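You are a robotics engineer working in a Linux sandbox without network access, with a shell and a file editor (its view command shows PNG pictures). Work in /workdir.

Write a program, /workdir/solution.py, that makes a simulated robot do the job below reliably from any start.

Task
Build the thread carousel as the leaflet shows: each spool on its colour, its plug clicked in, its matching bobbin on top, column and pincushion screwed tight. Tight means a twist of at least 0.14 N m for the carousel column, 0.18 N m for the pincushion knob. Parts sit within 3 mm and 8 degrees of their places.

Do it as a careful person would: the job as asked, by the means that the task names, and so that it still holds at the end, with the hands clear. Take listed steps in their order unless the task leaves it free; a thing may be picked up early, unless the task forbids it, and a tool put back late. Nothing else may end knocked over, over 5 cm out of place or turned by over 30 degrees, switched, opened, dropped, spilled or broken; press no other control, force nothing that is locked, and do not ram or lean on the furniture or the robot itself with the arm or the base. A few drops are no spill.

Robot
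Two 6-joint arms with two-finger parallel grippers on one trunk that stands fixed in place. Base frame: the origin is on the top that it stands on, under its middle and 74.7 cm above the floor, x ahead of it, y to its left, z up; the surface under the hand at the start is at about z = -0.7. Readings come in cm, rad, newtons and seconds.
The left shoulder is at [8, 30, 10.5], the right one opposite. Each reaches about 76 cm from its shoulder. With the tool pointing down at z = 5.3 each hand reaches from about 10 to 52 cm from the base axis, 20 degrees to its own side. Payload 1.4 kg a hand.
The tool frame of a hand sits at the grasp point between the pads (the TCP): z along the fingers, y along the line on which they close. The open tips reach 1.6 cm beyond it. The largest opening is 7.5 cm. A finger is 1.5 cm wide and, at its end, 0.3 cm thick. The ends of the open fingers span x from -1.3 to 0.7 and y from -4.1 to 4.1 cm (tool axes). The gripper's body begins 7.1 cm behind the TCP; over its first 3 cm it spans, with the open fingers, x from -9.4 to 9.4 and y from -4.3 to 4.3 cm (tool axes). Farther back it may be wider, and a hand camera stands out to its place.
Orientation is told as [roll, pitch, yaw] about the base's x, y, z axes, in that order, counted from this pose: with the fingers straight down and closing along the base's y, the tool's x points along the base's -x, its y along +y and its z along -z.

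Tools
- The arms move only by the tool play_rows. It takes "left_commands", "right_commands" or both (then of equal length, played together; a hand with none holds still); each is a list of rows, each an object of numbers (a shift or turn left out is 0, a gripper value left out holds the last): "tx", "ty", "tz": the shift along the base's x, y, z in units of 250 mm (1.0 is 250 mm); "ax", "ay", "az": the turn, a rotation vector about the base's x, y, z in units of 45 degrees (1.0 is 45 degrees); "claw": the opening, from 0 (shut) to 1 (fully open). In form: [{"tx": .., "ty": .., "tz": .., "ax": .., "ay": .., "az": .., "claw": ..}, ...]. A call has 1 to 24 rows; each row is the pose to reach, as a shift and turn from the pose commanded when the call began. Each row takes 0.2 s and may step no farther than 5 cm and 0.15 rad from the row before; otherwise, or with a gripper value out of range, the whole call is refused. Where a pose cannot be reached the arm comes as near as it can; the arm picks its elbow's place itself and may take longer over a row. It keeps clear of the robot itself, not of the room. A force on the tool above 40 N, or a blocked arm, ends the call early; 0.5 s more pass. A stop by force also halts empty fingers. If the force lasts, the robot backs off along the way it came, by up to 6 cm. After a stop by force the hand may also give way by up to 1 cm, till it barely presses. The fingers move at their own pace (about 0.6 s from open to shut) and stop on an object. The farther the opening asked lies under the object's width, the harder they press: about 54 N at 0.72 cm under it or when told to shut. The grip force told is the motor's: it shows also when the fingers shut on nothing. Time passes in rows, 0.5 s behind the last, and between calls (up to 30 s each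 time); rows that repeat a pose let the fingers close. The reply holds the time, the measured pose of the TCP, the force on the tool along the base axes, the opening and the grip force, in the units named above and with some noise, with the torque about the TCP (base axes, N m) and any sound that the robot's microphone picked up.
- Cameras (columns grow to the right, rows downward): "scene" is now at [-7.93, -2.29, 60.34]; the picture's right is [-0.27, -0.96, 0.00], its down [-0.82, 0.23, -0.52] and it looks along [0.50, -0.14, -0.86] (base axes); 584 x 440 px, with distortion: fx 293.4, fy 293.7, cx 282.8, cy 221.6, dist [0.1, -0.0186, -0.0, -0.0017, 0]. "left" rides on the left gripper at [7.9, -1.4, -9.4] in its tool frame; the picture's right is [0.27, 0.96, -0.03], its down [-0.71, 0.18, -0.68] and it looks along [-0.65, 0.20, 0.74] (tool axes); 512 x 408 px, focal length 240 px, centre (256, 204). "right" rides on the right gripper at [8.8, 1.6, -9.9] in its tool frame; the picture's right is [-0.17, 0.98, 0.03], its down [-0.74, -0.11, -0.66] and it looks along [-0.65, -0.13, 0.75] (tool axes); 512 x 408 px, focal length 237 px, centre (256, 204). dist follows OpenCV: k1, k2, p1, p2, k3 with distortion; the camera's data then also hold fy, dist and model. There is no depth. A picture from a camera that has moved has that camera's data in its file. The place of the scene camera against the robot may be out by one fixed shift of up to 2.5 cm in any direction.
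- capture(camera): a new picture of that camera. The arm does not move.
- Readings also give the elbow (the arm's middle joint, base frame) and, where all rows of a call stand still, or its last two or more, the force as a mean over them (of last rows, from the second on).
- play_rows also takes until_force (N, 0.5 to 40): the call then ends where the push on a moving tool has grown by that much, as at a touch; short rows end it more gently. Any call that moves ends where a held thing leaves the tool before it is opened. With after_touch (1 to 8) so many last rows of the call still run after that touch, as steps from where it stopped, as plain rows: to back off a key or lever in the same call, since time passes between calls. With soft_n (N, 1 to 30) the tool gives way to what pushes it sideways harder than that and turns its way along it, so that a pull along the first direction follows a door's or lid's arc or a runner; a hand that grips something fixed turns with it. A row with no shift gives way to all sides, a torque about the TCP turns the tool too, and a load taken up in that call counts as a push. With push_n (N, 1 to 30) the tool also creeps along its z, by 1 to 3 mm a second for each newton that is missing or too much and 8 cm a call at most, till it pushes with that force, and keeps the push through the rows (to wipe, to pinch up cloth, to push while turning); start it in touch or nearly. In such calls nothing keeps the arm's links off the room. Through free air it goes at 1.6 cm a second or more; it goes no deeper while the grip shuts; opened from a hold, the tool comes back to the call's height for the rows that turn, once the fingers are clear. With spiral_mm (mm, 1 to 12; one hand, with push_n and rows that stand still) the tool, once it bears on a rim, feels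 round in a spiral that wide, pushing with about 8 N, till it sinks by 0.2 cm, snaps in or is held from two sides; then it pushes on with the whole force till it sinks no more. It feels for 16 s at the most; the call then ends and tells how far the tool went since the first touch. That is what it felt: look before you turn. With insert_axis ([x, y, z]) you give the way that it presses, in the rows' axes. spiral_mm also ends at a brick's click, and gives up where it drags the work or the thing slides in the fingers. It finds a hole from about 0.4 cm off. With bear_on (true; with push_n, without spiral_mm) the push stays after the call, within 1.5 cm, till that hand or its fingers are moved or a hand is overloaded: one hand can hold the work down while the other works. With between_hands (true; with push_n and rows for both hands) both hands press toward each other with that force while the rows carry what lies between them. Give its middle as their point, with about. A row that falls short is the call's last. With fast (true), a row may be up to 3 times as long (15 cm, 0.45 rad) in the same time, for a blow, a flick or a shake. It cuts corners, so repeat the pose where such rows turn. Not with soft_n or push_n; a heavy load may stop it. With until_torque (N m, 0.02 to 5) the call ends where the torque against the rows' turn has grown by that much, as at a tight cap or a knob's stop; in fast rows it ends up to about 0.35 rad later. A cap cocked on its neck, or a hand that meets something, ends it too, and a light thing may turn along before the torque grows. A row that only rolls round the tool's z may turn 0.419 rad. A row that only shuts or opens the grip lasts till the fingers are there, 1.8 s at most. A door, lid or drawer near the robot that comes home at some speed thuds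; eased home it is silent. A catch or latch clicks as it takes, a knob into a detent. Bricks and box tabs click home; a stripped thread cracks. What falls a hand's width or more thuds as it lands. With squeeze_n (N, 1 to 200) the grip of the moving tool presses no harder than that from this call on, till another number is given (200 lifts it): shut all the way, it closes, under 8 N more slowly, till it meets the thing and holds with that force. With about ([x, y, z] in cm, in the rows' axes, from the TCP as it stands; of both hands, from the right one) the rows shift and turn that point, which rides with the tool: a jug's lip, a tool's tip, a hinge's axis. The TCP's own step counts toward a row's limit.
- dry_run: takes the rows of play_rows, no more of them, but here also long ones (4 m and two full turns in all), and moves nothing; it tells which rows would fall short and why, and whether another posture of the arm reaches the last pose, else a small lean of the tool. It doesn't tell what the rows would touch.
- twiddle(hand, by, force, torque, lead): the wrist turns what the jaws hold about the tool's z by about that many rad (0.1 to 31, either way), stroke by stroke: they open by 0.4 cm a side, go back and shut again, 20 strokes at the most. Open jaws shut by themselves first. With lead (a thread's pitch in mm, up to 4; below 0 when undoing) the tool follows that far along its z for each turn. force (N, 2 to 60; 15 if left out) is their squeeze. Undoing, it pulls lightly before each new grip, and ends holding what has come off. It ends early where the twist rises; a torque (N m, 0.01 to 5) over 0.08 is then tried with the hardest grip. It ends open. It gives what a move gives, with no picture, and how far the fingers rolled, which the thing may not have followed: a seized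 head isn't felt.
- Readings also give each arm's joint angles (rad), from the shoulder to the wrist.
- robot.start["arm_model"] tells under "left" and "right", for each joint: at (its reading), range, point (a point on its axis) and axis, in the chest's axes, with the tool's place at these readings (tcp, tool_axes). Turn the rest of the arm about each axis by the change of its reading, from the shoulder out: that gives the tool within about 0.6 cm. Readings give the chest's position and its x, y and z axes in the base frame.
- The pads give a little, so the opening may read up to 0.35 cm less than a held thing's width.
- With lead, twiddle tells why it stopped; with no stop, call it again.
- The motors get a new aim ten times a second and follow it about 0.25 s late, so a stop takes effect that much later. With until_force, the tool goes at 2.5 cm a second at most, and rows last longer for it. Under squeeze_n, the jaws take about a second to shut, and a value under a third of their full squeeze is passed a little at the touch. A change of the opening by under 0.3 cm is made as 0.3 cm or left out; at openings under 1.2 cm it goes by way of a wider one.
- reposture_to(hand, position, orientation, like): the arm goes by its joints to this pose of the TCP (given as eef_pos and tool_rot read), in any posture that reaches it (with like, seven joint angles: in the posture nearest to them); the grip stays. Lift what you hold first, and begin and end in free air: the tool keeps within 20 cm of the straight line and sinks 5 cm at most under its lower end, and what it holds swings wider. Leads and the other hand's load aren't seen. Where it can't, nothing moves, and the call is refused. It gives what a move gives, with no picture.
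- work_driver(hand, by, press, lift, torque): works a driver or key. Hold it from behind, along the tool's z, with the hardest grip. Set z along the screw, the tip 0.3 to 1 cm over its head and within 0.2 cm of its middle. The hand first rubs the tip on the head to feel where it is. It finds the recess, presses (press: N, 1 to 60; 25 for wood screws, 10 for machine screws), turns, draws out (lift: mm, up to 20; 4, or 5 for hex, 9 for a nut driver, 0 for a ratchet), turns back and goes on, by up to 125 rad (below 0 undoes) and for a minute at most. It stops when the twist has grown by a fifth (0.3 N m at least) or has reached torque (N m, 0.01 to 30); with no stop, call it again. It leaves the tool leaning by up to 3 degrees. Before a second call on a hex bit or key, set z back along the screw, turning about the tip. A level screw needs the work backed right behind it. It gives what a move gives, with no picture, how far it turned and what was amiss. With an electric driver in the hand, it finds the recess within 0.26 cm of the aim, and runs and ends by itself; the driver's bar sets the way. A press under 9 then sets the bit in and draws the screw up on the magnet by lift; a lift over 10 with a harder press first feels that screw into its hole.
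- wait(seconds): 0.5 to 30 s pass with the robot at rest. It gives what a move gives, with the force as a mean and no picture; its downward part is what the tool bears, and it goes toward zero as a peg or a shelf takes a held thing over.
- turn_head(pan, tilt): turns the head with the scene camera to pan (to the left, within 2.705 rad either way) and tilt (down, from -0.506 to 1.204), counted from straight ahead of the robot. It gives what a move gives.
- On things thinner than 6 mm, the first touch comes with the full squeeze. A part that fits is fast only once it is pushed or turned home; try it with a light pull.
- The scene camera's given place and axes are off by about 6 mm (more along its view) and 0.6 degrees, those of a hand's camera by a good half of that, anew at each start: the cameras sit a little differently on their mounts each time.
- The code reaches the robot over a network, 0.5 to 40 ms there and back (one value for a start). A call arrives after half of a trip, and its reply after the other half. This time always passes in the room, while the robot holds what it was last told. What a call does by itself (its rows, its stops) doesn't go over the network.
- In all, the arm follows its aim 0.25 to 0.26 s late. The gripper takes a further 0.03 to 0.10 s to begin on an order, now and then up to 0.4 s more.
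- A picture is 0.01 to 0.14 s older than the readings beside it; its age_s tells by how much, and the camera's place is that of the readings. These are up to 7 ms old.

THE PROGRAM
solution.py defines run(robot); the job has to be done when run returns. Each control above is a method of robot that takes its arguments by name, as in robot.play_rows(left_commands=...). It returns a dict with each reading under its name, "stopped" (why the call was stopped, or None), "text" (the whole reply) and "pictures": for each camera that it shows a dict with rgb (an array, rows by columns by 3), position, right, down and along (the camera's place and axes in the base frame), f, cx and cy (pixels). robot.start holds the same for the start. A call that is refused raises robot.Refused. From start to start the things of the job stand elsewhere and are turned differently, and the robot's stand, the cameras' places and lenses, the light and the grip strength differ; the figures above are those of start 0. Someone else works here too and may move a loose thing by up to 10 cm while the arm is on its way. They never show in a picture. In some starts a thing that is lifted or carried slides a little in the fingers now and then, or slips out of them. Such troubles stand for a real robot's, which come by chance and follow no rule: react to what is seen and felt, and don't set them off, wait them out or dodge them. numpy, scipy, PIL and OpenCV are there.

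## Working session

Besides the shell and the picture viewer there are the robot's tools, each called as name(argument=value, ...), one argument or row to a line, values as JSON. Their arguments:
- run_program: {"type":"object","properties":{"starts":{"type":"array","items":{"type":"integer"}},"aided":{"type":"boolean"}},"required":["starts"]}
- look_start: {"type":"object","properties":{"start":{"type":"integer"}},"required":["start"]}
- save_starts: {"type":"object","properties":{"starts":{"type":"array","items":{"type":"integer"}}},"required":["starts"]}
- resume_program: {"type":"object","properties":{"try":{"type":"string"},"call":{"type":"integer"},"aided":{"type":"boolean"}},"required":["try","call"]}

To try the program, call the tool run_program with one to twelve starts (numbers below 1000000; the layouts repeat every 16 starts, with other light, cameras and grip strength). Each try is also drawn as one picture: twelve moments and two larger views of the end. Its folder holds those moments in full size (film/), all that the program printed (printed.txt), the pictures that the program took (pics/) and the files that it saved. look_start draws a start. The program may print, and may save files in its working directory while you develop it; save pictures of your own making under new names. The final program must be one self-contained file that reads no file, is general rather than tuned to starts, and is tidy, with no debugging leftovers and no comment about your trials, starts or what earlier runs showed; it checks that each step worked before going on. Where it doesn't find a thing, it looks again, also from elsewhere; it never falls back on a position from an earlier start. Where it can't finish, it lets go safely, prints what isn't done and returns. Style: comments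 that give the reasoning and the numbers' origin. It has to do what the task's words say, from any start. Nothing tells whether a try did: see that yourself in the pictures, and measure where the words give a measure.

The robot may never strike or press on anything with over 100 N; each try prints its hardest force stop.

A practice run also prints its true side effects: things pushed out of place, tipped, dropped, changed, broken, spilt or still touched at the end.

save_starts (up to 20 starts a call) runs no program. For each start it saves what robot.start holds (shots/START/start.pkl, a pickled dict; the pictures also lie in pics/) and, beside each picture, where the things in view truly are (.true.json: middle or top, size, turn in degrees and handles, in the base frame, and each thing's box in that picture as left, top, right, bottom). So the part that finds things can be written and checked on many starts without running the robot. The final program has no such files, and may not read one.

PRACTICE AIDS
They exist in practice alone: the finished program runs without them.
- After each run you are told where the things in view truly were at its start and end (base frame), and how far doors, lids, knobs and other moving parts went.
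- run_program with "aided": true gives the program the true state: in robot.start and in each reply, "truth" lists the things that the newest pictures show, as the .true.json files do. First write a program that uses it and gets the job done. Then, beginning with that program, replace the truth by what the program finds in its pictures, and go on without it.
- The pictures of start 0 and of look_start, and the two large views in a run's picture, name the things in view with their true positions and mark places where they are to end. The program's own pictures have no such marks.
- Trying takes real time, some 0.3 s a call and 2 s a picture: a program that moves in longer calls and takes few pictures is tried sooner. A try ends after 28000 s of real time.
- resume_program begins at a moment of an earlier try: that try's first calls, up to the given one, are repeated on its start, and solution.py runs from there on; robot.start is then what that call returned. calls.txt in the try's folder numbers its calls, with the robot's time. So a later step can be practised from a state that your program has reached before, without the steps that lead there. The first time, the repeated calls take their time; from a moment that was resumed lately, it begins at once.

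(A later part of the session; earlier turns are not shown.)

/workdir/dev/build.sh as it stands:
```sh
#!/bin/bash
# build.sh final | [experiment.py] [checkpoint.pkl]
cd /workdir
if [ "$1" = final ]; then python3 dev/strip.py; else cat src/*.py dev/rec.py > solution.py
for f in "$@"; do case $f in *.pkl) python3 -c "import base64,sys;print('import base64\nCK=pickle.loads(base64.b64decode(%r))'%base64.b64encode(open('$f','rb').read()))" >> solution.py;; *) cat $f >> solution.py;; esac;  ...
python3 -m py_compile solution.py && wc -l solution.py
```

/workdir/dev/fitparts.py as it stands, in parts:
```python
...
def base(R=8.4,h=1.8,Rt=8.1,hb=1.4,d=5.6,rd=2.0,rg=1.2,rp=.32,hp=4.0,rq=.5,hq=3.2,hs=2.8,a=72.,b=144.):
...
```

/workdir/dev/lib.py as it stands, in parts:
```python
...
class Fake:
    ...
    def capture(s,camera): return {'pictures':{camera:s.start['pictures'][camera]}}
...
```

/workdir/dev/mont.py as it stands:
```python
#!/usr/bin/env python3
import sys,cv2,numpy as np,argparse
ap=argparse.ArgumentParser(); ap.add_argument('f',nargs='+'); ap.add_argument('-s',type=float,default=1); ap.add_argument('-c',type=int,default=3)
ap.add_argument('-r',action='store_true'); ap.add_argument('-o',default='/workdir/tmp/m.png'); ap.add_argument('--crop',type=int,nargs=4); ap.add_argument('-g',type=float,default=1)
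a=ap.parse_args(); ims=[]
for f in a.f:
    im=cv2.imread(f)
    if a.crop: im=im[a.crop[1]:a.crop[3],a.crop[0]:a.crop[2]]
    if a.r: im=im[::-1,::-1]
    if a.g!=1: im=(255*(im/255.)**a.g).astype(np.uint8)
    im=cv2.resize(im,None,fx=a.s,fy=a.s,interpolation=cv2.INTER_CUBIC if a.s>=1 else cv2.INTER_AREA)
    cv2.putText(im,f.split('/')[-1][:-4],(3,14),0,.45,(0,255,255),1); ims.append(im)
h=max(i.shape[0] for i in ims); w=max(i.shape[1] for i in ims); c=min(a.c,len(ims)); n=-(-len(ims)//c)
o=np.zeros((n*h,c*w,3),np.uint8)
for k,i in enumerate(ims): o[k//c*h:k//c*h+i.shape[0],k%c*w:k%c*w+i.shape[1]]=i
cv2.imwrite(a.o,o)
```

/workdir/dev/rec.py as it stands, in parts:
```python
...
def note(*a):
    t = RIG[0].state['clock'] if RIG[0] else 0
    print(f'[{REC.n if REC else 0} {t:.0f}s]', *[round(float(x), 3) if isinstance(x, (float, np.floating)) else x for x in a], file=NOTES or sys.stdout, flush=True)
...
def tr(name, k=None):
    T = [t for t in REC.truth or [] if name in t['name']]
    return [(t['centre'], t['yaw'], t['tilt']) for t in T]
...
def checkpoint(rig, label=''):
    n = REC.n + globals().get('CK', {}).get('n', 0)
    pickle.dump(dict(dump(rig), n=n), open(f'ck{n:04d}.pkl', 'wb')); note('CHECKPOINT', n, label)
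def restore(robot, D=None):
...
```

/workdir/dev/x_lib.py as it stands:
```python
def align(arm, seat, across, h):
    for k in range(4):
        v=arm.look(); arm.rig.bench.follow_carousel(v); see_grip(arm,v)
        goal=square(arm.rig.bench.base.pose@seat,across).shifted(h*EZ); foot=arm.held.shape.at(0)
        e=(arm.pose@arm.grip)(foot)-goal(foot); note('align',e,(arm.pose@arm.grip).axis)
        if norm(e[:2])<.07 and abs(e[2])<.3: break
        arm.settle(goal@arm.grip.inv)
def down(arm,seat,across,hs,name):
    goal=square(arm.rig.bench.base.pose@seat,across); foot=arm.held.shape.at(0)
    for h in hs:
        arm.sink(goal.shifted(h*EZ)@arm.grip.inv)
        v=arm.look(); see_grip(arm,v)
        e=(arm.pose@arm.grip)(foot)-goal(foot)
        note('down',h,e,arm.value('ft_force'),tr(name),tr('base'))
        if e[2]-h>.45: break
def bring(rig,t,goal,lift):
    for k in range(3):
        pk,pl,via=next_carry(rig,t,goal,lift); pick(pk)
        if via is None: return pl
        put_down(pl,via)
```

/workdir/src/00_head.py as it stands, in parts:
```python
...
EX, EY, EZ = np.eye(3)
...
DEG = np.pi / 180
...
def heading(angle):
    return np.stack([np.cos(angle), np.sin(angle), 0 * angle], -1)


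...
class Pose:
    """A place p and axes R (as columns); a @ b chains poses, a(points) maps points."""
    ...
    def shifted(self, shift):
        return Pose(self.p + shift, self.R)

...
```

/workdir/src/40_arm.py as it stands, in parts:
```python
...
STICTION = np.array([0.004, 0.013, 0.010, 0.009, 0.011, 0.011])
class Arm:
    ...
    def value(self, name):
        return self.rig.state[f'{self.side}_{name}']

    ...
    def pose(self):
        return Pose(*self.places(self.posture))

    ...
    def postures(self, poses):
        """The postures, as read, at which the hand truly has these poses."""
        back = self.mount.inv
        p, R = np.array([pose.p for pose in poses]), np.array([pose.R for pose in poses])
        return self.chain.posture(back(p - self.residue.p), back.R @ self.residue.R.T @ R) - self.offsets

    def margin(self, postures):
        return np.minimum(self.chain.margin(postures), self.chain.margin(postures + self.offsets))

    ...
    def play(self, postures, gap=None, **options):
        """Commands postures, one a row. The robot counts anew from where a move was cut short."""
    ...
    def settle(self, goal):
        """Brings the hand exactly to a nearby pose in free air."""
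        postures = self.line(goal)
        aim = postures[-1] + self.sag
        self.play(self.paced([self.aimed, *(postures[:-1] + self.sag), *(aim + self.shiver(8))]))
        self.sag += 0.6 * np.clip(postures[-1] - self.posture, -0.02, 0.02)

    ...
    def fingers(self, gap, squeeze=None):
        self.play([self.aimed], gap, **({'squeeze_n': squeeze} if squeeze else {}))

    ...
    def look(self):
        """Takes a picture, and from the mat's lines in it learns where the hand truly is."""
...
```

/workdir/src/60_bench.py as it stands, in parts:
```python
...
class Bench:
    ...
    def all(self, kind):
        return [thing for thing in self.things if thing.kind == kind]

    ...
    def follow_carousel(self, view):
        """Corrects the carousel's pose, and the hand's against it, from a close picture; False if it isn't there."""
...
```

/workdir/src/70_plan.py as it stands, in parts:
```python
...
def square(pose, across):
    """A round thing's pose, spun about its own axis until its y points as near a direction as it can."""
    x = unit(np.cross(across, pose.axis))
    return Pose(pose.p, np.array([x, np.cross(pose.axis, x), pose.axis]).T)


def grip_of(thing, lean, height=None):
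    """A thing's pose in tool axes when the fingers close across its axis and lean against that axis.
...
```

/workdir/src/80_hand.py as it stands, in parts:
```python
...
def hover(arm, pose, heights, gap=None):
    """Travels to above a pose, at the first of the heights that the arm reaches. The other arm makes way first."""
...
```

```bash
cd /workdir && cut -c1-200 runs/011_start10/notes.txt; ls runs/011_start10/v*.jpg | tail -14 | xargs -n1 basename | tr '\n' ' '; dev/mont.py $(ls runs/011_start10/v*.jpg | tail -15 | head -15) -s 0.4 -c 4
```

```text
[54 48s] []
[54 48s] CHECKPOINT 54 set up
[54 48s] plan column 3.338 right 1.389 0.555 90.0 [ 29.2  -37.31   1.66]
[57 65s] follow column 0.782 [-0.01  0.01 -0.  ] 0.203 True
[59 68s] follow column 0.736 [-0.01 -0.   -0.  ] 0.024 True
[61 70s] follow column 0.727 [-0.01  0.01 -0.  ] 0.02 True
[61 70s] at grasp [ 0.05 -0.02  0.06]
[62 72s] gap 2.38 56.9
[64 73s] grip column 0.744 [-0.03  0.02  0.09] [0.   0.55 0.07] 2.38
[67 76s] grip column 0.707 [ 0.   -0.01  0.  ] [-0.    0.06 -0.07] 2.38
[72 83s] follow column 0.745 [-0.29  0.14 -0.  ] 0.036 True
[72 83s] plan column 1.481 right 0.703 0.778 -60.0 None
[77 89s] follow column 0.75 [ 0.06  0.01 -0.  ] 0.226 True
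[79 92s] follow column 0.738 [ 0. -0. -0.] 0.127 True
[81 94s] follow column 0.783 [-0.    0.01 -0.  ] 0.084 True
[81 94s] at grasp [-0.1   0.08 -0.07]
[82 96s] gap 2.81 57.2
[84 97s] grip column 0.747 [-0.02  0.05  0.09] [-0.38 -0.41  0.66] 2.81
[90 104s] carousel 0.768 [ 0.03 -0.02 -0.  ] [ 0.04 -0.02  0.05] True
[90 104s] grip column 0.816 [ 0.   -0.01  0.01] [-0.05 -0.64  0.11] 2.81
[90 104s] align [ 0.   -0.35  2.65] [ 0.02 -0.01  1.  ]
[92 107s] carousel 0.765 [-0.01  0.06 -0.  ] [ 0.11 -0.   -0.07] True
[92 107s] grip column 0.766 [-0.  0.  0.] [-0.02  0.03  0.02] 2.81
[92 107s] align [ 0.17 -0.2  -0.09] [0.   0.01 1.  ]
[94 109s] carousel 0.755 [ 0.05 -0.04  0.02] [0.02 0.04 0.15] True
[94 109s] grip column 0.767 [-0.01 -0.    0.  ] [-0.06  0.47  0.08] 2.81
[94 109s] align [-0.1  -0.07 -0.01] [0.   0.01 1.  ]
[96 111s] carousel 0.761 [0.01 0.01 0.03] [-0.07  0.06 -0.11] True
[96 111s] grip column 0.735 [ 0. -0.  0.] [ 0.03 -0.31 -0.03] 2.81
[96 111s] align [-0.05  0.07 -0.  ] [-0.   -0.01  1.  ]
[97 113s] CHECKPOINT 97 aligned
[99 115s] grip column 0.757 [ 0.  0. -0.] [ 0.01  0.02 -0.01] 2.81
[99 115s] down 1.2 [-0.07 -0.06  1.36] [2.4, 1.9, 0.6] [([18.7, -1.1, 8.1], -74.0, 0)] [([18.8, -1.0, 1.8], 0.0, 0)]
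[101 117s] grip column 0.749 [ 0.01 -0.   -0.01] [ 0.02 -0.54 -0.01] 2.81
[101 117s] down 0.9 [-0.09 -0.04  1.  ] [-1.6, -0.8, 0.6] [([18.8, -1.1, 7.8], -74.0, 1)] [([18.8, -1.0, 1.8], 0.0, 0)]
[103 119s] grip column 0.723 [-0.02  0.01  0.04] [ 0.06 -0.07 -0.1 ] 2.81
[103 119s] down 0.6 [-0.06  0.12  0.66] [-0.1, 0.5, -0.1] [([18.8, -1.0, 7.4], -74.0, 0)] [([18.8, -1.0, 1.8], 0.0, 0)]
[105 121s] grip column 0.736 [-0.01 -0.    0.01] [ 0.04 -0.32 -0.05] 2.81
[105 121s] down 0.3 [-0.06  0.06  0.48] [-0.5, 0.3, -0.2] [([18.8, -1.0, 7.3], -73.0, 0)] [([18.8, -1.0, 1.8], 0.0, 0)]
[107 123s] grip column 0.745 [-0. -0. -0.] [ 0.01  0.19 -0.02] 2.81
[107 123s] down 0 [-0.12  0.08  0.5 ] [-0.1, -2.8, 2.7] [([18.8, -1.0, 7.3], -74.0, 0)] [([18.8, -1.0, 1.8], 0.0, 0)]
[110 126s] carousel 0.693 [-0.06 -0.02  0.02] [-0.01  0.09  0.67] True
[110 126s] [([18.8, -1.0, 7.3], -74.0, 0)] [17.08  3.01  7.62]
[115 130s] [([18.8, -1.0, 7.3], -74.0, 0)]
[115 130s] CHECKPOINT 115 column on
v0077.jpg v0079.jpg v0081.jpg v0084.jpg v0090.jpg v0092.jpg v0094.jpg v0096.jpg v0099.jpg v0101.jpg v0103.jpg v0105.jpg v0107.jpg v0110.jpg 
```

View /workdir/tmp/m.png

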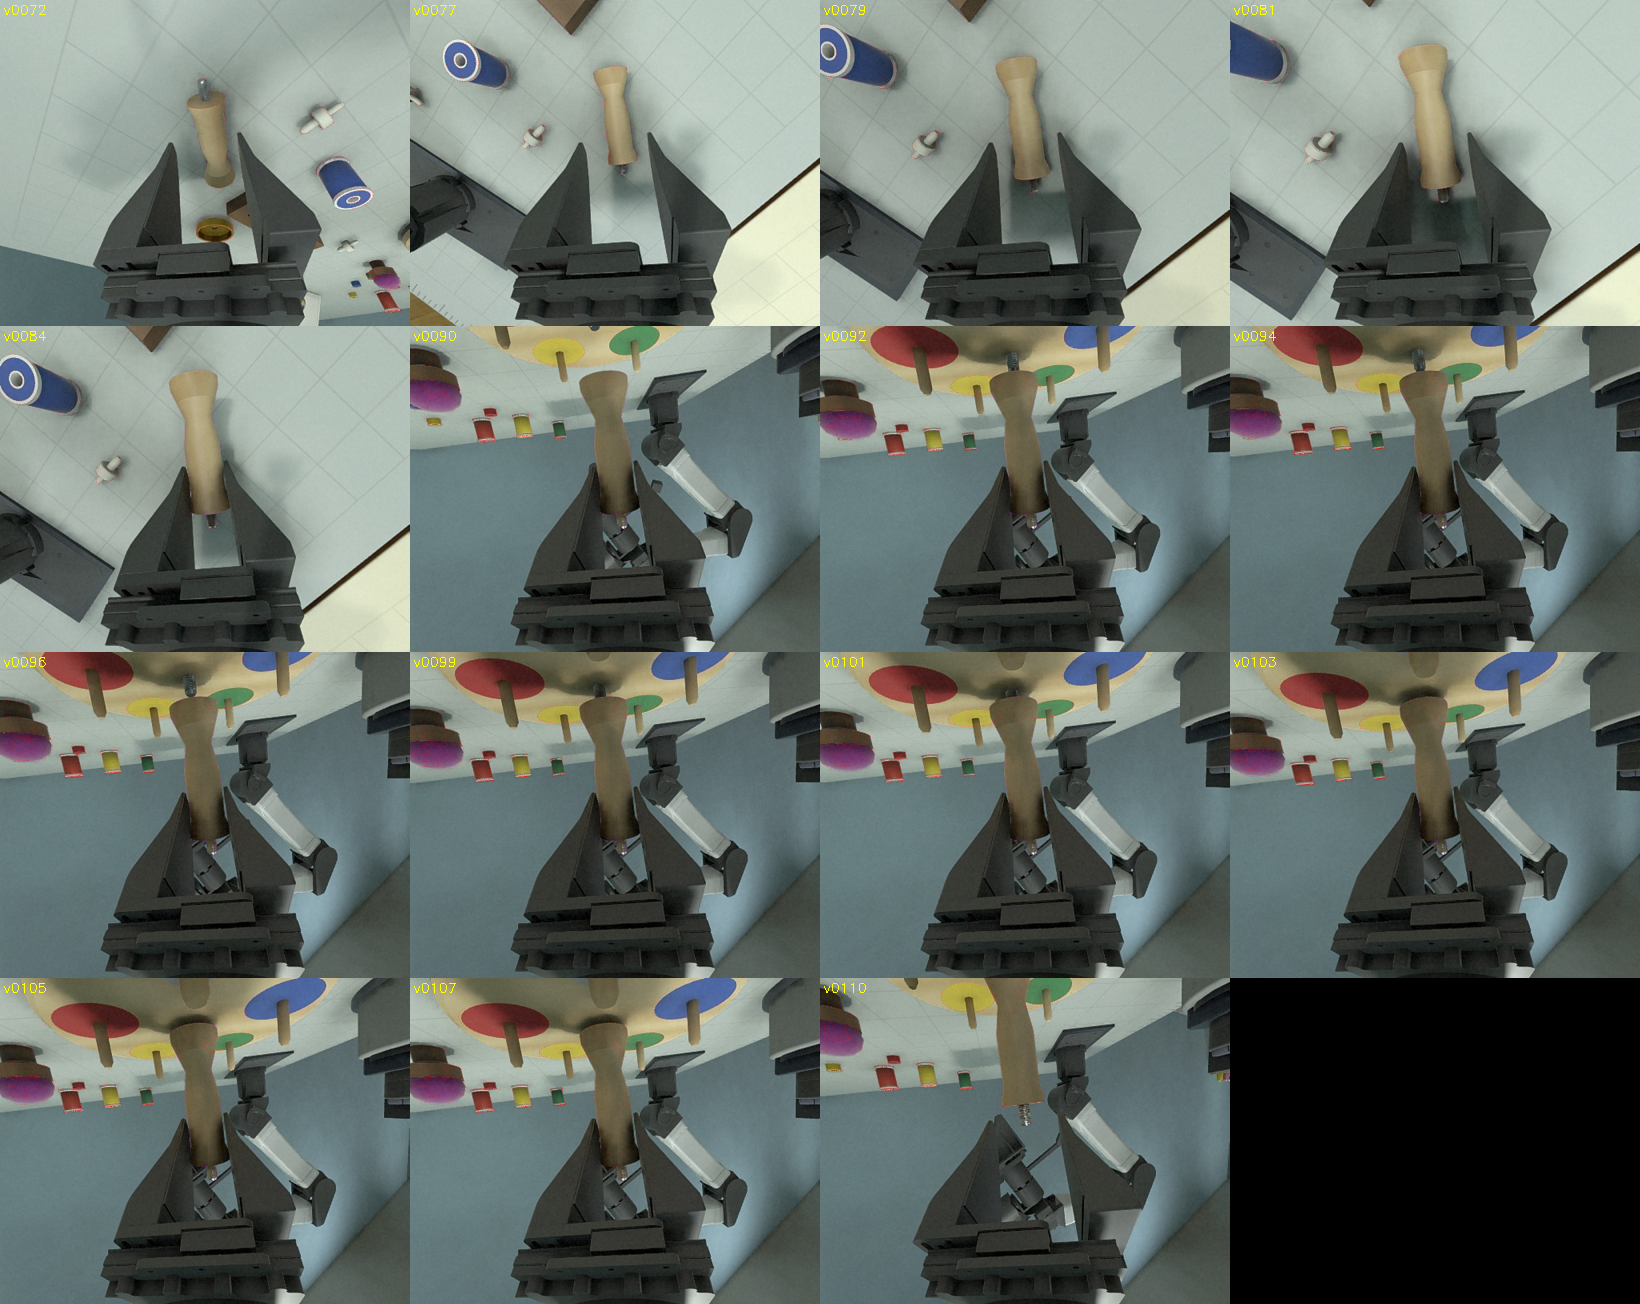

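```bash
cd /workdir && cat > dev/x_3.py <<'E'
def experiment(robot):
    rig=restore(robot); B=rig.bench; arm=rig.arms[1]; c=B.all('column')[0]
    grip=grip_of(c,0,8.4)
    def hand(yaw): return square(c.pose,heading(np.array(yaw*DEG)))@grip.inv
    yaws=np.arange(0,360,5); P=arm.postures([hand(y) for y in yaws]); mid=yaws[np.abs(P[:,5]).argmin()]
    note('mid',mid,[int(y) for y,p in zip(yaws,P) if arm.margin(p)>.06][::4])
    c.seat=Pose(7.625*EZ); c.pose=B.base.pose@c.seat
    hover(arm,hand(mid+80),(3.5,3),4.6)
    def arc(a,b,step,**o):
        n=int(abs(a-b)/step)+1; ps=arm.postures([hand(y) for y in np.linspace(a,b,n+1)])
        lead=.8*STICTION*np.tanh(np.diff(ps,axis=0)/.002)
        arm.play(list(ps[1:]+arm.sag+lead)+[ps[-1]+arm.sag+lead[-1]]*2,**o)
        return (arm.aimed-arm.posture)*1000
    for s in range(8):
        B.follow_carousel(arm.look()); arm.settle(hand(mid+80))
        if s==0: B.follow_carousel(arm.look()); arm.settle(hand(mid+80))
        checkpoint(rig,f'stroke {s}')
        arm.fingers(0,200); note('gap',arm.gap,arm.value('moment'))
        for a in (80,40,0,-40):
            lag=arc(mid+a,mid+a-40,7); REC.capture(camera='right')
            note(s,a-40,'lag',lag.round(),'F',arm.value('ft_force'),'M',arm.value('moment'),arm.pose.p-hand(mid+a-40).p,tr('column'),tr('base'))
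            if abs(tr('base')[0][1])>10: arm.fingers(4.6); return
        arm.fingers(4.6)
        arc(mid-80,mid+80,18,fast=True)
        REC.capture(camera='right'); c.seat=Pose((tr('column')[0][0][2]+.36-.05)*EZ)
E
dev/build.sh dev/x_lib.py dev/x_3.py runs/011_start10/ck0115.pkl; tail -3 runs/011_start10/calls.txt
```

```text
1625 solution.py
113 126.0 s dry_run
114 129.6 s play_rows
115 129.6 s capture
```

resume_program(
  try="011_start10",
  call=115,
  aided=true,
)

```text
start 10: the program ran to its end; ended at 262 s after 116 calls; force stops 0; side effects: none; picture: runs/012_start10/film.png
truly, at the start (base frame, cm): carousel base middle [18.8, -1.0, 1.8], turned 0.0 degrees; red silk spool middle [45.0, 28.1, 1.9], turned 163.0 degrees; red silk bobbin middle [39.6, 22.2, 0.2], turned -151.0 degrees; yellow silk spool middle [37.4, 29.6, 1.9], turned -110.0 degrees; yellow silk bobbin middle [50.5, 22.7, 0.2], turned 177.0 degrees; green silk spool middle [32.5, 42.1, 1.9], turned -120.0 degrees; green silk bobbin middle [38.8, 10.2, 0.2], turned 156.0 degrees; blue silk spool middle [22.9, -28.1, 1.9], turned 105.0 degrees; blue silk bobbin middle [44.2, 13.3, 0.2], turned 154.0 degrees; quilting thimble middle [55.7, -32.1, 0.7], turned 64.0 degrees; brass dish middle [40.9, -31.8, 0.3], turned -36.0 degrees; bobbin plug middle [50.5, -11.0, 0.5], turned -45.0 degrees; bobbin plug middle [32.7, -9.6, 0.5], turned 122.0 degrees; bobbin plug middle [15.4, -20.8, 0.5], turned -151.0 degrees; bobbin plug middle [19.5, -35.2, 0.5], turned -139.0 degrees; carousel column middle [38.0, -1.6, 1.2], turned 163.0 degrees
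truly, at the end (base frame, cm): carousel base middle [18.8, -1.1, 1.8], turned -1.0 degrees; red silk spool middle [45.0, 28.1, 1.9], turned 163.0 degrees; red silk bobbin middle [39.6, 22.2, 0.2], turned -151.0 degrees; yellow silk spool middle [37.4, 29.6, 1.9], turned -110.0 degrees; yellow silk bobbin middle [50.5, 22.7, 0.2], turned 177.0 degrees; green silk spool middle [32.5, 42.1, 1.9], turned -120.0 degrees; blue silk spool middle [22.9, -28.1, 1.9], turned 105.0 degrees; blue silk bobbin middle [44.2, 13.3, 0.2], turned 154.0 degrees; quilting thimble middle [55.7, -32.1, 0.7], turned 64.0 degrees; bobbin plug middle [15.4, -20.8, 0.5], turned -151.0 degrees; bobbin plug middle [19.5, -35.2, 0.5], turned -139.0 degrees; carousel column middle [18.8, -1.1, 6.8], turned 89.0 degrees; pincushion knob middle [34.7, 4.5, 2.1], turned -95.0 degrees; leaflet middle [64.1, -5.0, 12.9], turned -96.0 degrees
real 134 in calls 133 cpu 2 calls 116
```

```bash
cd /workdir && grep -v -e CHECK -e carousel runs/012_start10/notes.txt | sed 's/  */ /g' | cut -c1-220
```

```text
[0 130s] mid 165 [45, 65, 85, 105, 125, 145, 165, 185, 205, 225, 245, 265]
[7 140s] gap 2.88 [0.0, 0.0, -0.04]
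[9 142s] 0 40 lag [ -5. 4. -10. 9. -2. 14.] F [-4.0, -5.9, 0.2] M [0.02, 0.01, 0.1] [-0.02 0.04 -0.07] [([18.8, -1.0, 7.3], -113.0, 0)] [([18.8, -1.0, 1.8], 0.0, 0)]
[11 144s] 0 0 lag [-4. 2. -9. 7. -1. 13.] F [-2.4, -5.3, -0.4] M [0.11, 0.06, 0.03] [ 0.06 0.07 -0.06] [([18.8, -1.0, 7.3], -154.0, 0)] [([18.8, -1.0, 1.8], 0.0, 0)]
[13 146s] 0 -40 lag [ -1. -15. 5. 1. -1. 15.] F [3.9, 5.6, 2.5] M [-0.04, 0.11, 0.1] [ 0.16 0.06 -0.06] [([18.8, -1.0, 7.2], 166.0, 0)] [([18.8, -1.0, 1.8], 0.0, 0)]
[15 148s] 0 -80 lag [ -0. -16. 5. -1. 0. 16.] F [2.7, 3.3, 0.8] M [0.31, -0.04, 0.04] [ 0.17 -0.01 -0.07] [([18.8, -1.0, 7.2], 126.0, 0)] [([18.8, -1.0, 1.8], 0.0, 0)]
[21 156s] gap 2.88 [0.16, -0.1, 0.02]
[23 158s] 1 40 lag [ -3. 13. -13. 8. 4. 18.] F [-0.2, -2.1, -0.8] M [-0.19, 0.29, 0.06] [ 0.1 -0.08 0.09] [([18.8, -1.0, 7.2], 87.0, 0)] [([18.8, -1.0, 1.8], 0.0, 0)]
[25 160s] 1 0 lag [-1. 5. -5. -1. 1. 14.] F [-1.9, -4.4, 0.6] M [0.08, 0.05, 0.08] [ 0.11 -0.05 0.09] [([18.8, -1.0, 7.2], 47.0, 0)] [([18.8, -1.0, 1.8], 0.0, 0)]
[27 162s] 1 -40 lag [ -0. -13. 11. -9. 1. 13.] F [2.7, 4.2, 2.4] M [-0.12, 0.1, 0.04] [ 0.13 -0.03 0.12] [([18.8, -1.0, 7.2], 7.0, 0)] [([18.8, -1.0, 1.8], 0.0, 0)]
[29 164s] 1 -80 lag [ -0. -15. 12. -10. 2. 13.] F [3.7, 3.7, 1.6] M [-0.02, 0.14, 0.11] [ 0.12 -0.04 0.07] [([18.8, -1.0, 7.2], -33.0, 0)] [([18.8, -1.0, 1.8], 0.0, 0)]
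[35 171s] gap 2.92 [0.0, -0.07, -0.02]
[37 173s] 2 40 lag [ -1. 8. -11. 7. 1. 20.] F [-1.3, -3.4, -0.1] M [-0.11, 0.29, 0.03] [ 0.09 -0.05 -0.02] [([18.8, -1.0, 7.2], -72.0, 0)] [([18.8, -1.0, 1.8], -1.0, 0)]
[39 175s] 2 0 lag [ 1. 9. -12. 7. -1. 17.] F [-0.6, -2.1, 0.7] M [-0.16, 0.03, 0.1] [ 0.12 -0.05 -0. ] [([18.8, -1.0, 7.1], -113.0, 0)] [([18.8, -1.0, 1.8], -1.0, 0)]
[41 177s] 2 -40 lag [ 0. -12. 5. -3. 1. 14.] F [2.7, 4.3, 2.6] M [-0.06, 0.23, 0.11] [ 0.12 -0.02 -0.01] [([18.8, -1.0, 7.1], -153.0, 0)] [([18.8, -1.0, 1.8], -1.0, 0)]
[43 180s] 2 -80 lag [ 1. -14. 7. -5. 2. 15.] F [2.1, 1.3, 0.2] M [0.1, 0.11, 0.09] [ 0.14 -0.04 -0.02] [([18.8, -1.0, 7.1], 167.0, 0)] [([18.8, -1.0, 1.8], -1.0, 0)]
[49 187s] gap 2.92 [-0.08, 0.11, -0.06]
[51 189s] 3 40 lag [-1. 2. -8. 5. -2. 15.] F [-2.8, -9.6, -1.1] M [0.27, -0.12, 0.06] [ 0.04 -0.02 -0.08] [([18.8, -1.0, 7.1], 127.0, 0)] [([18.8, -1.0, 1.8], -1.0, 0)]
[53 191s] 3 0 lag [ 0. 3. -9. 6. -3. 19.] F [-1.9, -5.4, 0.1] M [0.16, 0.12, 0.06] [ 0.11 0.05 -0.06] [([18.8, -1.0, 7.1], 87.0, 0)] [([18.8, -1.0, 1.8], -1.0, 0)]
[55 193s] 3 -40 lag [ 3. -16. 7. -1. -3. 16.] F [2.9, 4.9, 2.2] M [-0.01, 0.19, 0.06] [ 0.19 0.06 -0.06] [([18.8, -1.0, 7.1], 47.0, 0)] [([18.8, -1.0, 1.8], -1.0, 0)]
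[57 195s] 3 -80 lag [ 3. -19. 9. -5. -1. 24.] F [2.9, 2.9, 0.8] M [0.55, 0.02, -0.02] [ 0.18 -0.01 -0.07] [([18.8, -1.0, 7.1], 8.0, 0)] [([18.8, -1.0, 1.8], -1.0, 0)]
[63 203s] gap 2.88 [-0.09, 0.04, -0.03]
[65 205s] 4 40 lag [ -2. 10. -14. 9. 4. 20.] F [-0.3, -2.9, 0.5] M [-0.23, 0.24, 0.03] [ 0.1 -0.02 -0.02] [([18.8, -1.0, 7.0], -32.0, 0)] [([18.8, -1.0, 1.8], -1.0, 0)]
[67 207s] 4 0 lag [-1. 5. -8. 3. 3. 17.] F [-2.2, -4.7, 0.2] M [-0.09, 0.12, 0.06] [0.13 0.02 0. ] [([18.8, -1.0, 7.0], -72.0, 0)] [([18.8, -1.0, 1.8], -1.0, 0)]
[69 209s] 4 -40 lag [ 1. -15. 9. -6. 1. 17.] F [3.8, 5.0, 2.1] M [-0.13, 0.08, 0.04] [0.18 0.02 0.03] [([18.8, -1.0, 7.0], -112.0, 0)] [([18.8, -1.0, 1.8], -1.0, 0)]
[71 211s] 4 -80 lag [ -1. -14. 6. -5. 6. 10.] F [3.4, 5.0, 2.7] M [-0.19, 0.21, 0.07] [ 0.16 -0. -0.02] [([18.8, -1.0, 7.0], -152.0, 0)] [([18.8, -1.0, 1.8], -1.0, 0)]
[77 219s] gap 2.88 [0.13, -0.06, 0.02]
[79 221s] 5 40 lag [ -2. 10. -10. 5. 3. 22.] F [-0.4, -1.9, 0.4] M [-0.2, 0.33, 0.05] [ 0.11 -0.03 0.07] [([18.8, -1.1, 7.0], 169.0, 0)] [([18.8, -1.0, 1.8], -1.0, 0)]
[81 223s] 5 0 lag [ 0. 7. -7. 2. 1. 20.] F [-1.2, -4.1, -0.2] M [-0.1, 0.15, 0.05] [ 0.17 -0. 0.07] [([18.8, -1.0, 7.0], 129.0, 0)] [([18.8, -1.0, 1.8], -1.0, 0)]
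[83 225s] 5 -40 lag [ 1. -12. 10. -7. 3. 15.] F [2.2, 2.8, 0.9] M [0.29, 0.04, 0.02] [ 0.19 -0. 0.09] [([18.8, -1.0, 7.0], 89.0, 0)] [([18.8, -1.0, 1.8], -1.0, 0)]
[85 227s] 5 -80 lag [ 1. -17. 13. -11. 3. 20.] F [2.0, 2.6, 1.4] M [0.36, 0.01, 0.02] [ 0.18 -0.02 0.05] [([18.8, -1.0, 7.0], 49.0, 0)] [([18.8, -1.0, 1.8], -1.0, 0)]
[91 234s] gap 2.88 [-0.2, 0.04, -0.06]
[93 236s] 6 40 lag [-1. 6. -9. 6. -3. 18.] F [-1.8, -3.9, 0.3] M [-0.03, -0.05, 0.07] [ 0.06 0.02 -0.03] [([18.8, -1.1, 6.9], 9.0, 0)] [([18.8, -1.1, 1.8], -1.0, 0)]
[95 238s] 6 0 lag [ 1. 3. -7. 4. -2. 15.] F [-1.4, -3.9, -0.8] M [0.07, 0.02, 0.05] [ 0.15 0.06 -0.03] [([18.8, -1.1, 6.9], -31.0, 0)] [([18.8, -1.1, 1.8], -1.0, 0)]
[97 240s] 6 -40 lag [ 2. -16. 8. -4. -4. 20.] F [3.4, 4.7, 2.4] M [0.07, 0.23, 0.07] [ 0.18 0.06 -0.02] [([18.8, -1.1, 6.9], -71.0, 0)] [([18.8, -1.1, 1.8], -1.0, 0)]
[99 243s] 6 -80 lag [ 2. -15. 5. -3. -3. 20.] F [3.0, 3.1, 1.0] M [0.39, 0.06, 0.0] [ 0.16 0.01 -0.07] [([18.8, -1.1, 6.9], -111.0, 0)] [([18.8, -1.1, 1.8], -1.0, 0)]
[105 250s] gap 2.88 [0.05, -0.08, -0.04]
[107 252s] 7 40 lag [-3. 8. -9. 6. 1. 17.] F [-0.5, -3.8, 0.4] M [-0.03, 0.2, 0.06] [ 0.05 -0.01 0.05] [([18.8, -1.1, 6.9], -150.0, 0)] [([18.8, -1.1, 1.8], -1.0, 0)]
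[109 254s] 7 0 lag [ -1. 8. -10. 6. -0. 15.] F [-1.1, -4.2, 0.3] M [0.15, 0.11, 0.08] [0.1 0.02 0.04] [([18.8, -1.1, 6.9], 169.0, 0)] [([18.8, -1.1, 1.8], -1.0, 0)]
[111 256s] 7 -40 lag [ -0. -12. 7. -4. -0. 17.] F [1.8, 2.0, 0.0] M [0.09, 0.19, 0.08] [0.13 0.03 0.05] [([18.8, -1.1, 6.9], 129.0, 0)] [([18.8, -1.1, 1.8], -1.0, 0)]
[113 259s] 7 -80 lag [ -0. -13. 6. -3. 2. 16.] F [2.5, 4.1, 1.1] M [-0.04, 0.21, 0.1] [ 0.14 -0. -0. ] [([18.8, -1.1, 6.8], 89.0, 0)] [([18.8, -1.1, 1.8], -1.0, 0)]
```

```bash
cd /workdir && ls runs/012_start10/ck*; head -2 runs/012_start10/calls.txt; tail -2 runs/012_start10/calls.txt; cat > dev/x_3.py <<'E'
def experiment(robot):
    rig=restore(robot); B=rig.bench; arm=rig.arms[1]; c=B.all('column')[0]
    grip=grip_of(c,0,8.4); mid=165
    def hand(yaw): return square(c.pose,heading(np.array(yaw*DEG)))@grip.inv
    def arc(a,b,step,**o):
        n=int(abs(a-b)/step)+1; ps=arm.postures([hand(y) for y in np.linspace(a,b,n+1)])
        lead=.8*STICTION*np.tanh(np.diff(ps,axis=0)/.002)
        arm.play(list(ps[1:]+arm.sag+lead)+[ps[-1]+arm.sag+lead[-1]]*2,**o)
        return (arm.aimed-arm.posture)*1000
    for s in range(7,11):
        if s>7: B.follow_carousel(arm.look()); arm.settle(hand(mid+80)); checkpoint(rig,f'stroke {s}')
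        arm.fingers(0,200); note('gap',arm.gap,arm.value('moment'))
        d={7:160,8:20}.get(s,5)
        for a in range(80,-80,-d):
            lag=arc(mid+a,mid+a-d,7); REC.capture(camera='right')
            note(s,a-d,'lag',lag.round(),'F',arm.value('ft_force'),'M',arm.value('moment'),tr('column'),tr('base'))
            if abs(tr('base')[0][1])>15: arm.fingers(4.6); return
        arm.fingers(4.6)
        arc(mid-80,mid+80,18,fast=True)
        REC.capture(camera='right'); c.seat=Pose((tr('column')[0][0][2]+.36-.05)*EZ)
E
dev/build.sh dev/x_lib.py dev/x_3.py $(ls runs/012_start10/ck*|tail -1)
```

```text
runs/012_start10/ck0121.pkl
runs/012_start10/ck0135.pkl
runs/012_start10/ck0149.pkl
runs/012_start10/ck0163.pkl
runs/012_start10/ck0177.pkl
runs/012_start10/ck0191.pkl
runs/012_start10/ck0205.pkl
runs/012_start10/ck0219.pkl
1 0.2 s dry_run
2 1.9 s play_rows
230 262.3 s play_rows
231 262.3 s capture
1620 solution.py
```

resume_program(
  try="012_start10",
  call=219,
  aided=true,
)

```text
start 10: the program ran to its end; ended at 289 s after 43 calls; force stops 0; side effects: none; picture: runs/013_start10/film.png
truly, at the start (base frame, cm): carousel base middle [18.8, -1.0, 1.8], turned 0.0 degrees; red silk spool middle [45.0, 28.1, 1.9], turned 163.0 degrees; red silk bobbin middle [39.6, 22.2, 0.2], turned -151.0 degrees; yellow silk spool middle [37.4, 29.6, 1.9], turned -110.0 degrees; yellow silk bobbin middle [50.5, 22.7, 0.2], turned 177.0 degrees; green silk spool middle [32.5, 42.1, 1.9], turned -120.0 degrees; green silk bobbin middle [38.8, 10.2, 0.2], turned 156.0 degrees; blue silk spool middle [22.9, -28.1, 1.9], turned 105.0 degrees; blue silk bobbin middle [44.2, 13.3, 0.2], turned 154.0 degrees; quilting thimble middle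 [55.7, -32.1, 0.7], turned 64.0 degrees; brass dish middle [40.9, -31.8, 0.3], turned -36.0 degrees; bobbin plug middle [50.5, -11.0, 0.5], turned -45.0 degrees; bobbin plug middle [32.7, -9.6, 0.5], turned 122.0 degrees; bobbin plug middle [15.4, -20.8, 0.5], turned -151.0 degrees; bobbin plug middle [19.5, -35.2, 0.5], turned -139.0 degrees; carousel column middle [38.0, -1.6, 1.2], turned 163.0 degrees
truly, at the end (base frame, cm): carousel base middle [18.6, -0.8, 1.8], turned -17.0 degrees; red silk spool middle [45.0, 28.1, 1.9], turned 163.0 degrees; red silk bobbin middle [39.6, 22.2, 0.2], turned -151.0 degrees; yellow silk spool middle [37.4, 29.6, 1.9], turned -110.0 degrees; yellow silk bobbin middle [50.5, 22.7, 0.2], turned 177.0 degrees; green silk spool middle [32.5, 42.1, 1.9], turned -120.0 degrees; green silk bobbin middle [38.8, 10.2, 0.2], turned 156.0 degrees; blue silk spool middle [22.9, -28.1, 1.9], turned 105.0 degrees; blue silk bobbin middle [44.2, 13.3, 0.2], turned 154.0 degrees; quilting thimble middle [55.7, -32.1, 0.7], turned 64.0 degrees; bobbin plug middle [50.5, -11.0, 0.5], turned -45.0 degrees; bobbin plug middle [32.7, -9.6, 0.5], turned 122.0 degrees; bobbin plug middle [15.4, -20.8, 0.5], turned -151.0 degrees; bobbin plug middle [19.5, -35.2, 0.5], turned -139.0 degrees; carousel column middle [18.6, -0.8, 6.8], turned -90.0 degrees; pincushion knob middle [34.7, 4.5, 2.1], turned -95.0 degrees
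real 48 in calls 47 cpu 1 calls 43
```

```bash
cd /workdir && grep -v -e carousel runs/013_start10/notes.txt | sed 's/  */ /g' | cut -c1-220
```

```text
[1 250s] gap 2.88 [0.02, -0.05, -0.01]
[4 256s] 7 -80 lag [ -0. -12. 7. -5. 3. 12.] F [3.3, 3.8, 2.1] M [-0.02, 0.21, 0.1] [([18.8, -1.1, 6.8], 89.0, 0)] [([18.8, -1.1, 1.8], -1.0, 0)]
[9 262s] CHECKPOINT 228 stroke 8
[10 263s] gap 2.88 [-0.22, 0.2, -0.08]
[12 265s] 8 60 lag [-5. 10. -7. 5. 4. 18.] F [-0.2, -2.0, -0.3] M [0.07, 0.1, 0.09] [([18.8, -1.1, 6.8], 70.0, 0)] [([18.8, -1.1, 1.8], -1.0, 0)]
[14 266s] 8 40 lag [-2. 9. -5. 4. 2. 20.] F [-2.0, -4.8, -0.8] M [0.12, 0.12, 0.08] [([18.8, -1.1, 6.8], 50.0, 0)] [([18.8, -1.1, 1.8], -1.0, 0)]
[16 268s] 8 20 lag [-2. 10. -6. 5. 1. 17.] F [0.1, -3.9, -0.1] M [-0.16, 0.19, 0.07] [([18.8, -1.1, 6.8], 29.0, 0)] [([18.8, -1.1, 1.8], -1.0, 0)]
[18 269s] 8 0 lag [-1. 5. -2. -1. 2. 15.] F [-2.6, -5.0, 0.0] M [0.14, 0.03, 0.15] [([18.8, -1.1, 6.8], 9.0, 0)] [([18.8, -1.1, 1.8], -1.0, 0)]
[20 271s] 8 -20 lag [ 1. -12. 13. -6. 1. 17.] F [3.4, 5.2, 3.1] M [-0.09, 0.16, 0.07] [([18.8, -1.1, 6.8], -11.0, 0)] [([18.8, -1.1, 1.8], -1.0, 0)]
[22 272s] 8 -40 lag [ 1. -9. 9. -4. 2. 14.] F [3.1, 5.0, 3.8] M [-0.17, 0.17, 0.06] [([18.8, -1.1, 6.8], -31.0, 0)] [([18.8, -1.1, 1.8], -1.0, 0)]
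[24 274s] 8 -60 lag [ 2. -12. 11. -8. 3. 17.] F [3.4, 5.1, 3.1] M [-0.21, 0.1, 0.07] [([18.8, -1.1, 6.8], -51.0, 0)] [([18.8, -1.1, 1.8], -1.0, 0)]
[26 275s] 8 -80 lag [ -0. -15. 14. -9. 7. 32.] F [3.5, 3.9, 2.5] M [-0.21, 0.21, 0.29] [([18.8, -1.1, 6.8], -70.0, 0)] [([18.8, -1.1, 1.8], -1.0, 0)]
[31 281s] CHECKPOINT 250 stroke 9
[32 282s] gap 2.92 [0.12, -0.06, 0.05]
[34 283s] 9 75 lag [ -1. 13. -16. 4. 7. 33.] F [-2.7, -7.3, -0.5] M [0.07, 0.0, 0.14] [([18.8, -1.1, 6.8], -73.0, 0)] [([18.8, -1.1, 1.8], -1.0, 0)]
[36 284s] 9 70 lag [ -6. 9. -11. 2. 7. 49.] F [-1.8, -4.8, 0.2] M [0.06, -0.25, 0.5] [([18.7, -1.0, 6.8], -77.0, 0)] [([18.7, -1.0, 1.8], -3.0, 0)]
[38 286s] 9 65 lag [-10. 12. -14. 4. 6. 64.] F [-0.7, -4.7, 0.4] M [-0.02, 0.14, 0.58] [([18.7, -0.9, 6.8], -81.0, 0)] [([18.7, -0.9, 1.8], -7.0, 0)]
[40 287s] 9 60 lag [-14. 9. -13. 5. 6. 66.] F [-2.7, -4.9, -0.4] M [-0.01, -0.1, 0.57] [([18.6, -0.8, 6.8], -85.0, 0)] [([18.6, -0.8, 1.8], -12.0, 0)]
[42 288s] 9 55 lag [-13. 10. -13. 6. 5. 66.] F [-2.0, -4.9, -0.2] M [-0.03, -0.03, 0.59] [([18.6, -0.8, 6.8], -90.0, 0)] [([18.6, -0.8, 1.8], -17.0, 0)]
```

```bash
cd /workdir && cat > dev/x_3.py <<'E'
def experiment(robot):
    rig=restore(robot); B=rig.bench; arm=rig.arms[1]; c=B.all('column')[0]
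    grip=grip_of(c,0,8.4); mid=165; dz=[0]
    def hand(yaw): return square(c.pose.shifted(dz[0]*EZ),heading(np.array(yaw*DEG)))@grip.inv
    def arc(a,b,step,**o):
        n=int(abs(a-b)/step)+1; ps=arm.postures([hand(y) for y in np.linspace(a,b,n+1)])
        lead=.8*STICTION*np.tanh(np.diff(ps,axis=0)/.002)
        arm.play(list(ps[1:]+arm.sag+lead)+[ps[-1]+arm.sag+lead[-1]]*2,**o)
        return (arm.aimed-arm.posture)*1000
    a=80
    for sq,n,z in ((5,3,0),(8,3,0),(12,3,0),(200,16,-1.2)):
        arm.fingers(0,sq); note('gap',arm.gap,arm.value('gripper_force'),arm.value('moment')); dz[0]=z
        for k in range(n):
            d=4 if sq<100 else 2
            lag=arc(mid+a,mid+a-d,7); a-=d; REC.capture(camera='right')
            note(a,'lag',lag.round(),'F',arm.value('ft_force'),'M',arm.value('moment'),tr('column'),tr('base'))
E
dev/build.sh dev/x_lib.py dev/x_3.py runs/013_start10/ck0250.pkl
```

```text
1616 solution.py
```

resume_program(
  try="013_start10",
  call=250,
  aided=true,
)

```text
start 10: the program ran to its end; ended at 315 s after 54 calls; force stops 0; side effects: tc column is still touched; picture: runs/014_start10/film.png
truly, at the start (base frame, cm): carousel base middle [18.8, -1.0, 1.8], turned 0.0 degrees; red silk spool middle [45.0, 28.1, 1.9], turned 163.0 degrees; red silk bobbin middle [39.6, 22.2, 0.2], turned -151.0 degrees; yellow silk spool middle [37.4, 29.6, 1.9], turned -110.0 degrees; yellow silk bobbin middle [50.5, 22.7, 0.2], turned 177.0 degrees; green silk spool middle [32.5, 42.1, 1.9], turned -120.0 degrees; green silk bobbin middle [38.8, 10.2, 0.2], turned 156.0 degrees; blue silk spool middle [22.9, -28.1, 1.9], turned 105.0 degrees; blue silk bobbin middle [44.2, 13.3, 0.2], turned 154.0 degrees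; quilting thimble middle [55.7, -32.1, 0.7], turned 64.0 degrees; brass dish middle [40.9, -31.8, 0.3], turned -36.0 degrees; bobbin plug middle [50.5, -11.0, 0.5], turned -45.0 degrees; bobbin plug middle [32.7, -9.6, 0.5], turned 122.0 degrees; bobbin plug middle [15.4, -20.8, 0.5], turned -151.0 degrees; bobbin plug middle [19.5, -35.2, 0.5], turned -139.0 degrees; carousel column middle [38.0, -1.6, 1.2], turned 163.0 degrees
truly, at the end (base frame, cm): carousel base middle [18.7, -1.6, 1.8], turned -21.0 degrees; red silk spool middle [45.0, 28.1, 1.9], turned 163.0 degrees; red silk bobbin middle [39.6, 22.2, 0.2], turned -151.0 degrees; yellow silk spool middle [37.4, 29.6, 1.9], turned -110.0 degrees; yellow silk bobbin middle [50.5, 22.7, 0.2], turned 177.0 degrees; green silk spool middle [32.5, 42.1, 1.9], turned -120.0 degrees; green silk bobbin middle [38.8, 10.2, 0.2], turned 156.0 degrees; blue silk spool middle [22.9, -28.1, 1.9], turned 105.0 degrees; blue silk bobbin middle [44.2, 13.3, 0.2], turned 154.0 degrees; bobbin plug middle [50.5, -11.0, 0.5], turned -45.0 degrees; bobbin plug middle [32.7, -9.6, 0.5], turned 122.0 degrees; bobbin plug middle [15.4, -20.8, 0.5], turned -151.0 degrees; carousel column middle [18.7, -1.6, 6.8], turned -95.0 degrees; pincushion knob middle [34.7, 4.5, 2.1], turned -95.0 degrees; plug block middle [34.2, -24.8, 0.6], turned -100.0 degrees; leaflet middle [64.1, -5.0, 12.9], turned -96.0 degrees
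real 44 in calls 44 cpu 1 calls 54
```

```bash
cd /workdir && grep -v -e carousel runs/014_start10/notes.txt | sed 's/  */ /g' | cut -c1-220
```

```text
[1 284s] gap 2.92 7.0 [-0.05, -0.04, 0.01]
[3 285s] 76 lag [ -1. 10. -12. 6. 6. 20.] F [-1.5, -4.6, 0.0] M [-0.08, 0.06, 0.04] [([18.8, -1.1, 6.8], -70.0, 0)] [([18.8, -1.1, 1.8], -1.0, 0)]
[5 286s] 72 lag [ -4. 11. -13. 7. 7. 16.] F [-2.0, -3.8, -0.9] M [-0.1, 0.09, 0.05] [([18.8, -1.1, 6.8], -70.0, 0)] [([18.8, -1.1, 1.8], -1.0, 0)]
[7 287s] 68 lag [ -3. 11. -12. 7. 3. 22.] F [-1.4, -2.6, -0.3] M [-0.1, 0.0, 0.09] [([18.8, -1.1, 6.8], -70.0, 0)] [([18.8, -1.1, 1.8], -1.0, 0)]
[8 288s] gap 2.92 6.4 [-0.13, -0.01, 0.13]
[10 289s] 64 lag [ -7. 9. -11. 8. 6. 20.] F [-1.7, -1.9, -0.7] M [-0.06, 0.14, 0.1] [([18.8, -1.1, 6.8], -70.0, 0)] [([18.8, -1.1, 1.8], -1.0, 0)]
[12 290s] 60 lag [-6. 5. -6. 3. 3. 22.] F [-2.3, -4.5, 0.7] M [-0.07, 0.09, 0.08] [([18.8, -1.1, 6.8], -70.0, 0)] [([18.8, -1.1, 1.8], -1.0, 0)]
[14 291s] 56 lag [-8. 7. -7. 6. 4. 20.] F [-1.1, -3.3, 0.3] M [-0.1, 0.09, 0.08] [([18.8, -1.1, 6.8], -70.0, 0)] [([18.8, -1.1, 1.8], -1.0, 0)]
[15 292s] gap 2.92 10.6 [0.12, -0.19, 0.16]
[17 294s] 52 lag [-7. 8. -8. 8. 2. 21.] F [-1.2, -4.5, -0.9] M [-0.08, 0.17, 0.09] [([18.8, -1.1, 6.8], -70.0, 0)] [([18.8, -1.1, 1.8], -1.0, 0)]
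[19 295s] 48 lag [-6. 9. -9. 11. 1. 29.] F [-2.9, -5.2, 0.3] M [-0.02, 0.05, 0.19] [([18.8, -1.1, 6.8], -70.0, 0)] [([18.8, -1.1, 1.8], -1.0, 0)]
[21 296s] 44 lag [-8. 5. -4. 8. 1. 25.] F [-0.5, -0.6, -0.5] M [0.0, 0.04, 0.21] [([18.8, -1.1, 6.8], -70.0, 0)] [([18.8, -1.1, 1.8], -1.0, 0)]
[22 296s] gap 2.88 56.5 [-0.06, 0.13, 0.22]
[24 298s] 42 lag [ -9. 11. 34. -34. 1. 42.] F [3.6, 7.6, 9.7] M [-0.16, 0.51, 0.31] [([18.8, -1.1, 6.8], -71.0, 0)] [([18.8, -1.1, 1.8], -1.0, 0)]
[26 299s] 40 lag [-10. 15. 29. -30. 2. 51.] F [2.8, 6.0, 10.7] M [-0.21, 0.44, 0.36] [([18.8, -1.1, 6.8], -72.0, 0)] [([18.8, -1.1, 1.8], -1.0, 0)]
[28 300s] 38 lag [ -9. 18. 25. -25. 2. 47.] F [0.4, 3.6, 9.3] M [-0.18, 0.55, 0.38] [([18.8, -1.1, 6.8], -74.0, 0)] [([18.8, -1.1, 1.8], -1.0, 0)]
[30 301s] 36 lag [-11. 20. 22. -25. -0. 75.] F [0.3, 1.2, 7.9] M [-0.14, 0.3, 0.61] [([18.8, -1.1, 6.8], -75.0, 0)] [([18.8, -1.1, 1.8], -1.0, 0)]
[32 302s] 34 lag [-14. 24. 17. -23. 1. 97.] F [0.1, -0.5, 7.4] M [-0.18, 0.33, 0.8] [([18.8, -1.1, 6.8], -75.0, 0)] [([18.8, -1.1, 1.8], -1.0, 0)]
[34 303s] 32 lag [-15. 26. 13. -23. 4. 101.] F [0.6, -1.0, 5.7] M [-0.18, 0.44, 0.86] [([18.8, -1.2, 6.8], -76.0, 0)] [([18.8, -1.2, 1.8], -3.0, 0)]
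[36 304s] 30 lag [-13. 26. 13. -24. 1. 102.] F [-1.9, -6.1, 2.4] M [-0.03, 0.11, 0.81] [([18.8, -1.3, 6.8], -78.0, 0)] [([18.8, -1.3, 1.8], -5.0, 0)]
[38 306s] 28 lag [-14. 27. 11. -23. 3. 103.] F [-1.0, -2.8, 4.6] M [-0.15, 0.34, 0.86] [([18.8, -1.3, 6.8], -80.0, 0)] [([18.8, -1.3, 1.8], -7.0, 0)]
[40 307s] 26 lag [-15. 27. 10. -24. 4. 103.] F [-1.9, -3.7, 4.2] M [-0.12, 0.22, 0.9] [([18.8, -1.4, 6.8], -82.0, 0)] [([18.8, -1.4, 1.8], -8.0, 0)]
[42 308s] 24 lag [-16. 25. 12. -26. 5. 103.] F [-0.7, -1.6, 5.9] M [-0.12, 0.11, 0.95] [([18.8, -1.4, 6.8], -84.0, 0)] [([18.8, -1.4, 1.8], -10.0, 0)]
[44 309s] 22 lag [-14. 27. 10. -24. 3. 107.] F [-0.3, -1.6, 6.7] M [-0.11, 0.23, 0.86] [([18.8, -1.4, 6.8], -85.0, 0)] [([18.8, -1.4, 1.8], -12.0, 0)]
[46 310s] 20 lag [-15. 27. 10. -26. 5. 107.] F [-2.5, -2.6, 5.6] M [-0.13, 0.21, 0.94] [([18.8, -1.5, 6.8], -87.0, 0)] [([18.8, -1.5, 1.8], -14.0, 0)]
[48 311s] 18 lag [-15. 29. 8. -25. 6. 104.] F [-0.4, -1.7, 5.4] M [-0.09, 0.3, 0.9] [([18.7, -1.5, 6.8], -89.0, 0)] [([18.7, -1.5, 1.8], -16.0, 0)]
[50 312s] 16 lag [-15. 30. 6. -24. 7. 97.] F [-1.4, -3.9, 4.1] M [-0.15, 0.3, 0.84] [([18.7, -1.6, 6.8], -91.0, 0)] [([18.7, -1.6, 1.8], -18.0, 0)]
[52 314s] 14 lag [-14. 28. 8. -25. 7. 99.] F [-0.9, -4.2, 4.4] M [-0.14, 0.22, 0.86] [([18.7, -1.6, 6.8], -93.0, 0)] [([18.7, -1.6, 1.8], -19.0, 0)]
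[54 315s] 12 lag [-12. 29. 7. -24. 6. 94.] F [-0.5, -2.7, 4.3] M [-0.08, 0.26, 0.82] [([18.7, -1.6, 6.8], -95.0, 0)] [([18.7, -1.6, 1.8], -21.0, 0)]
```

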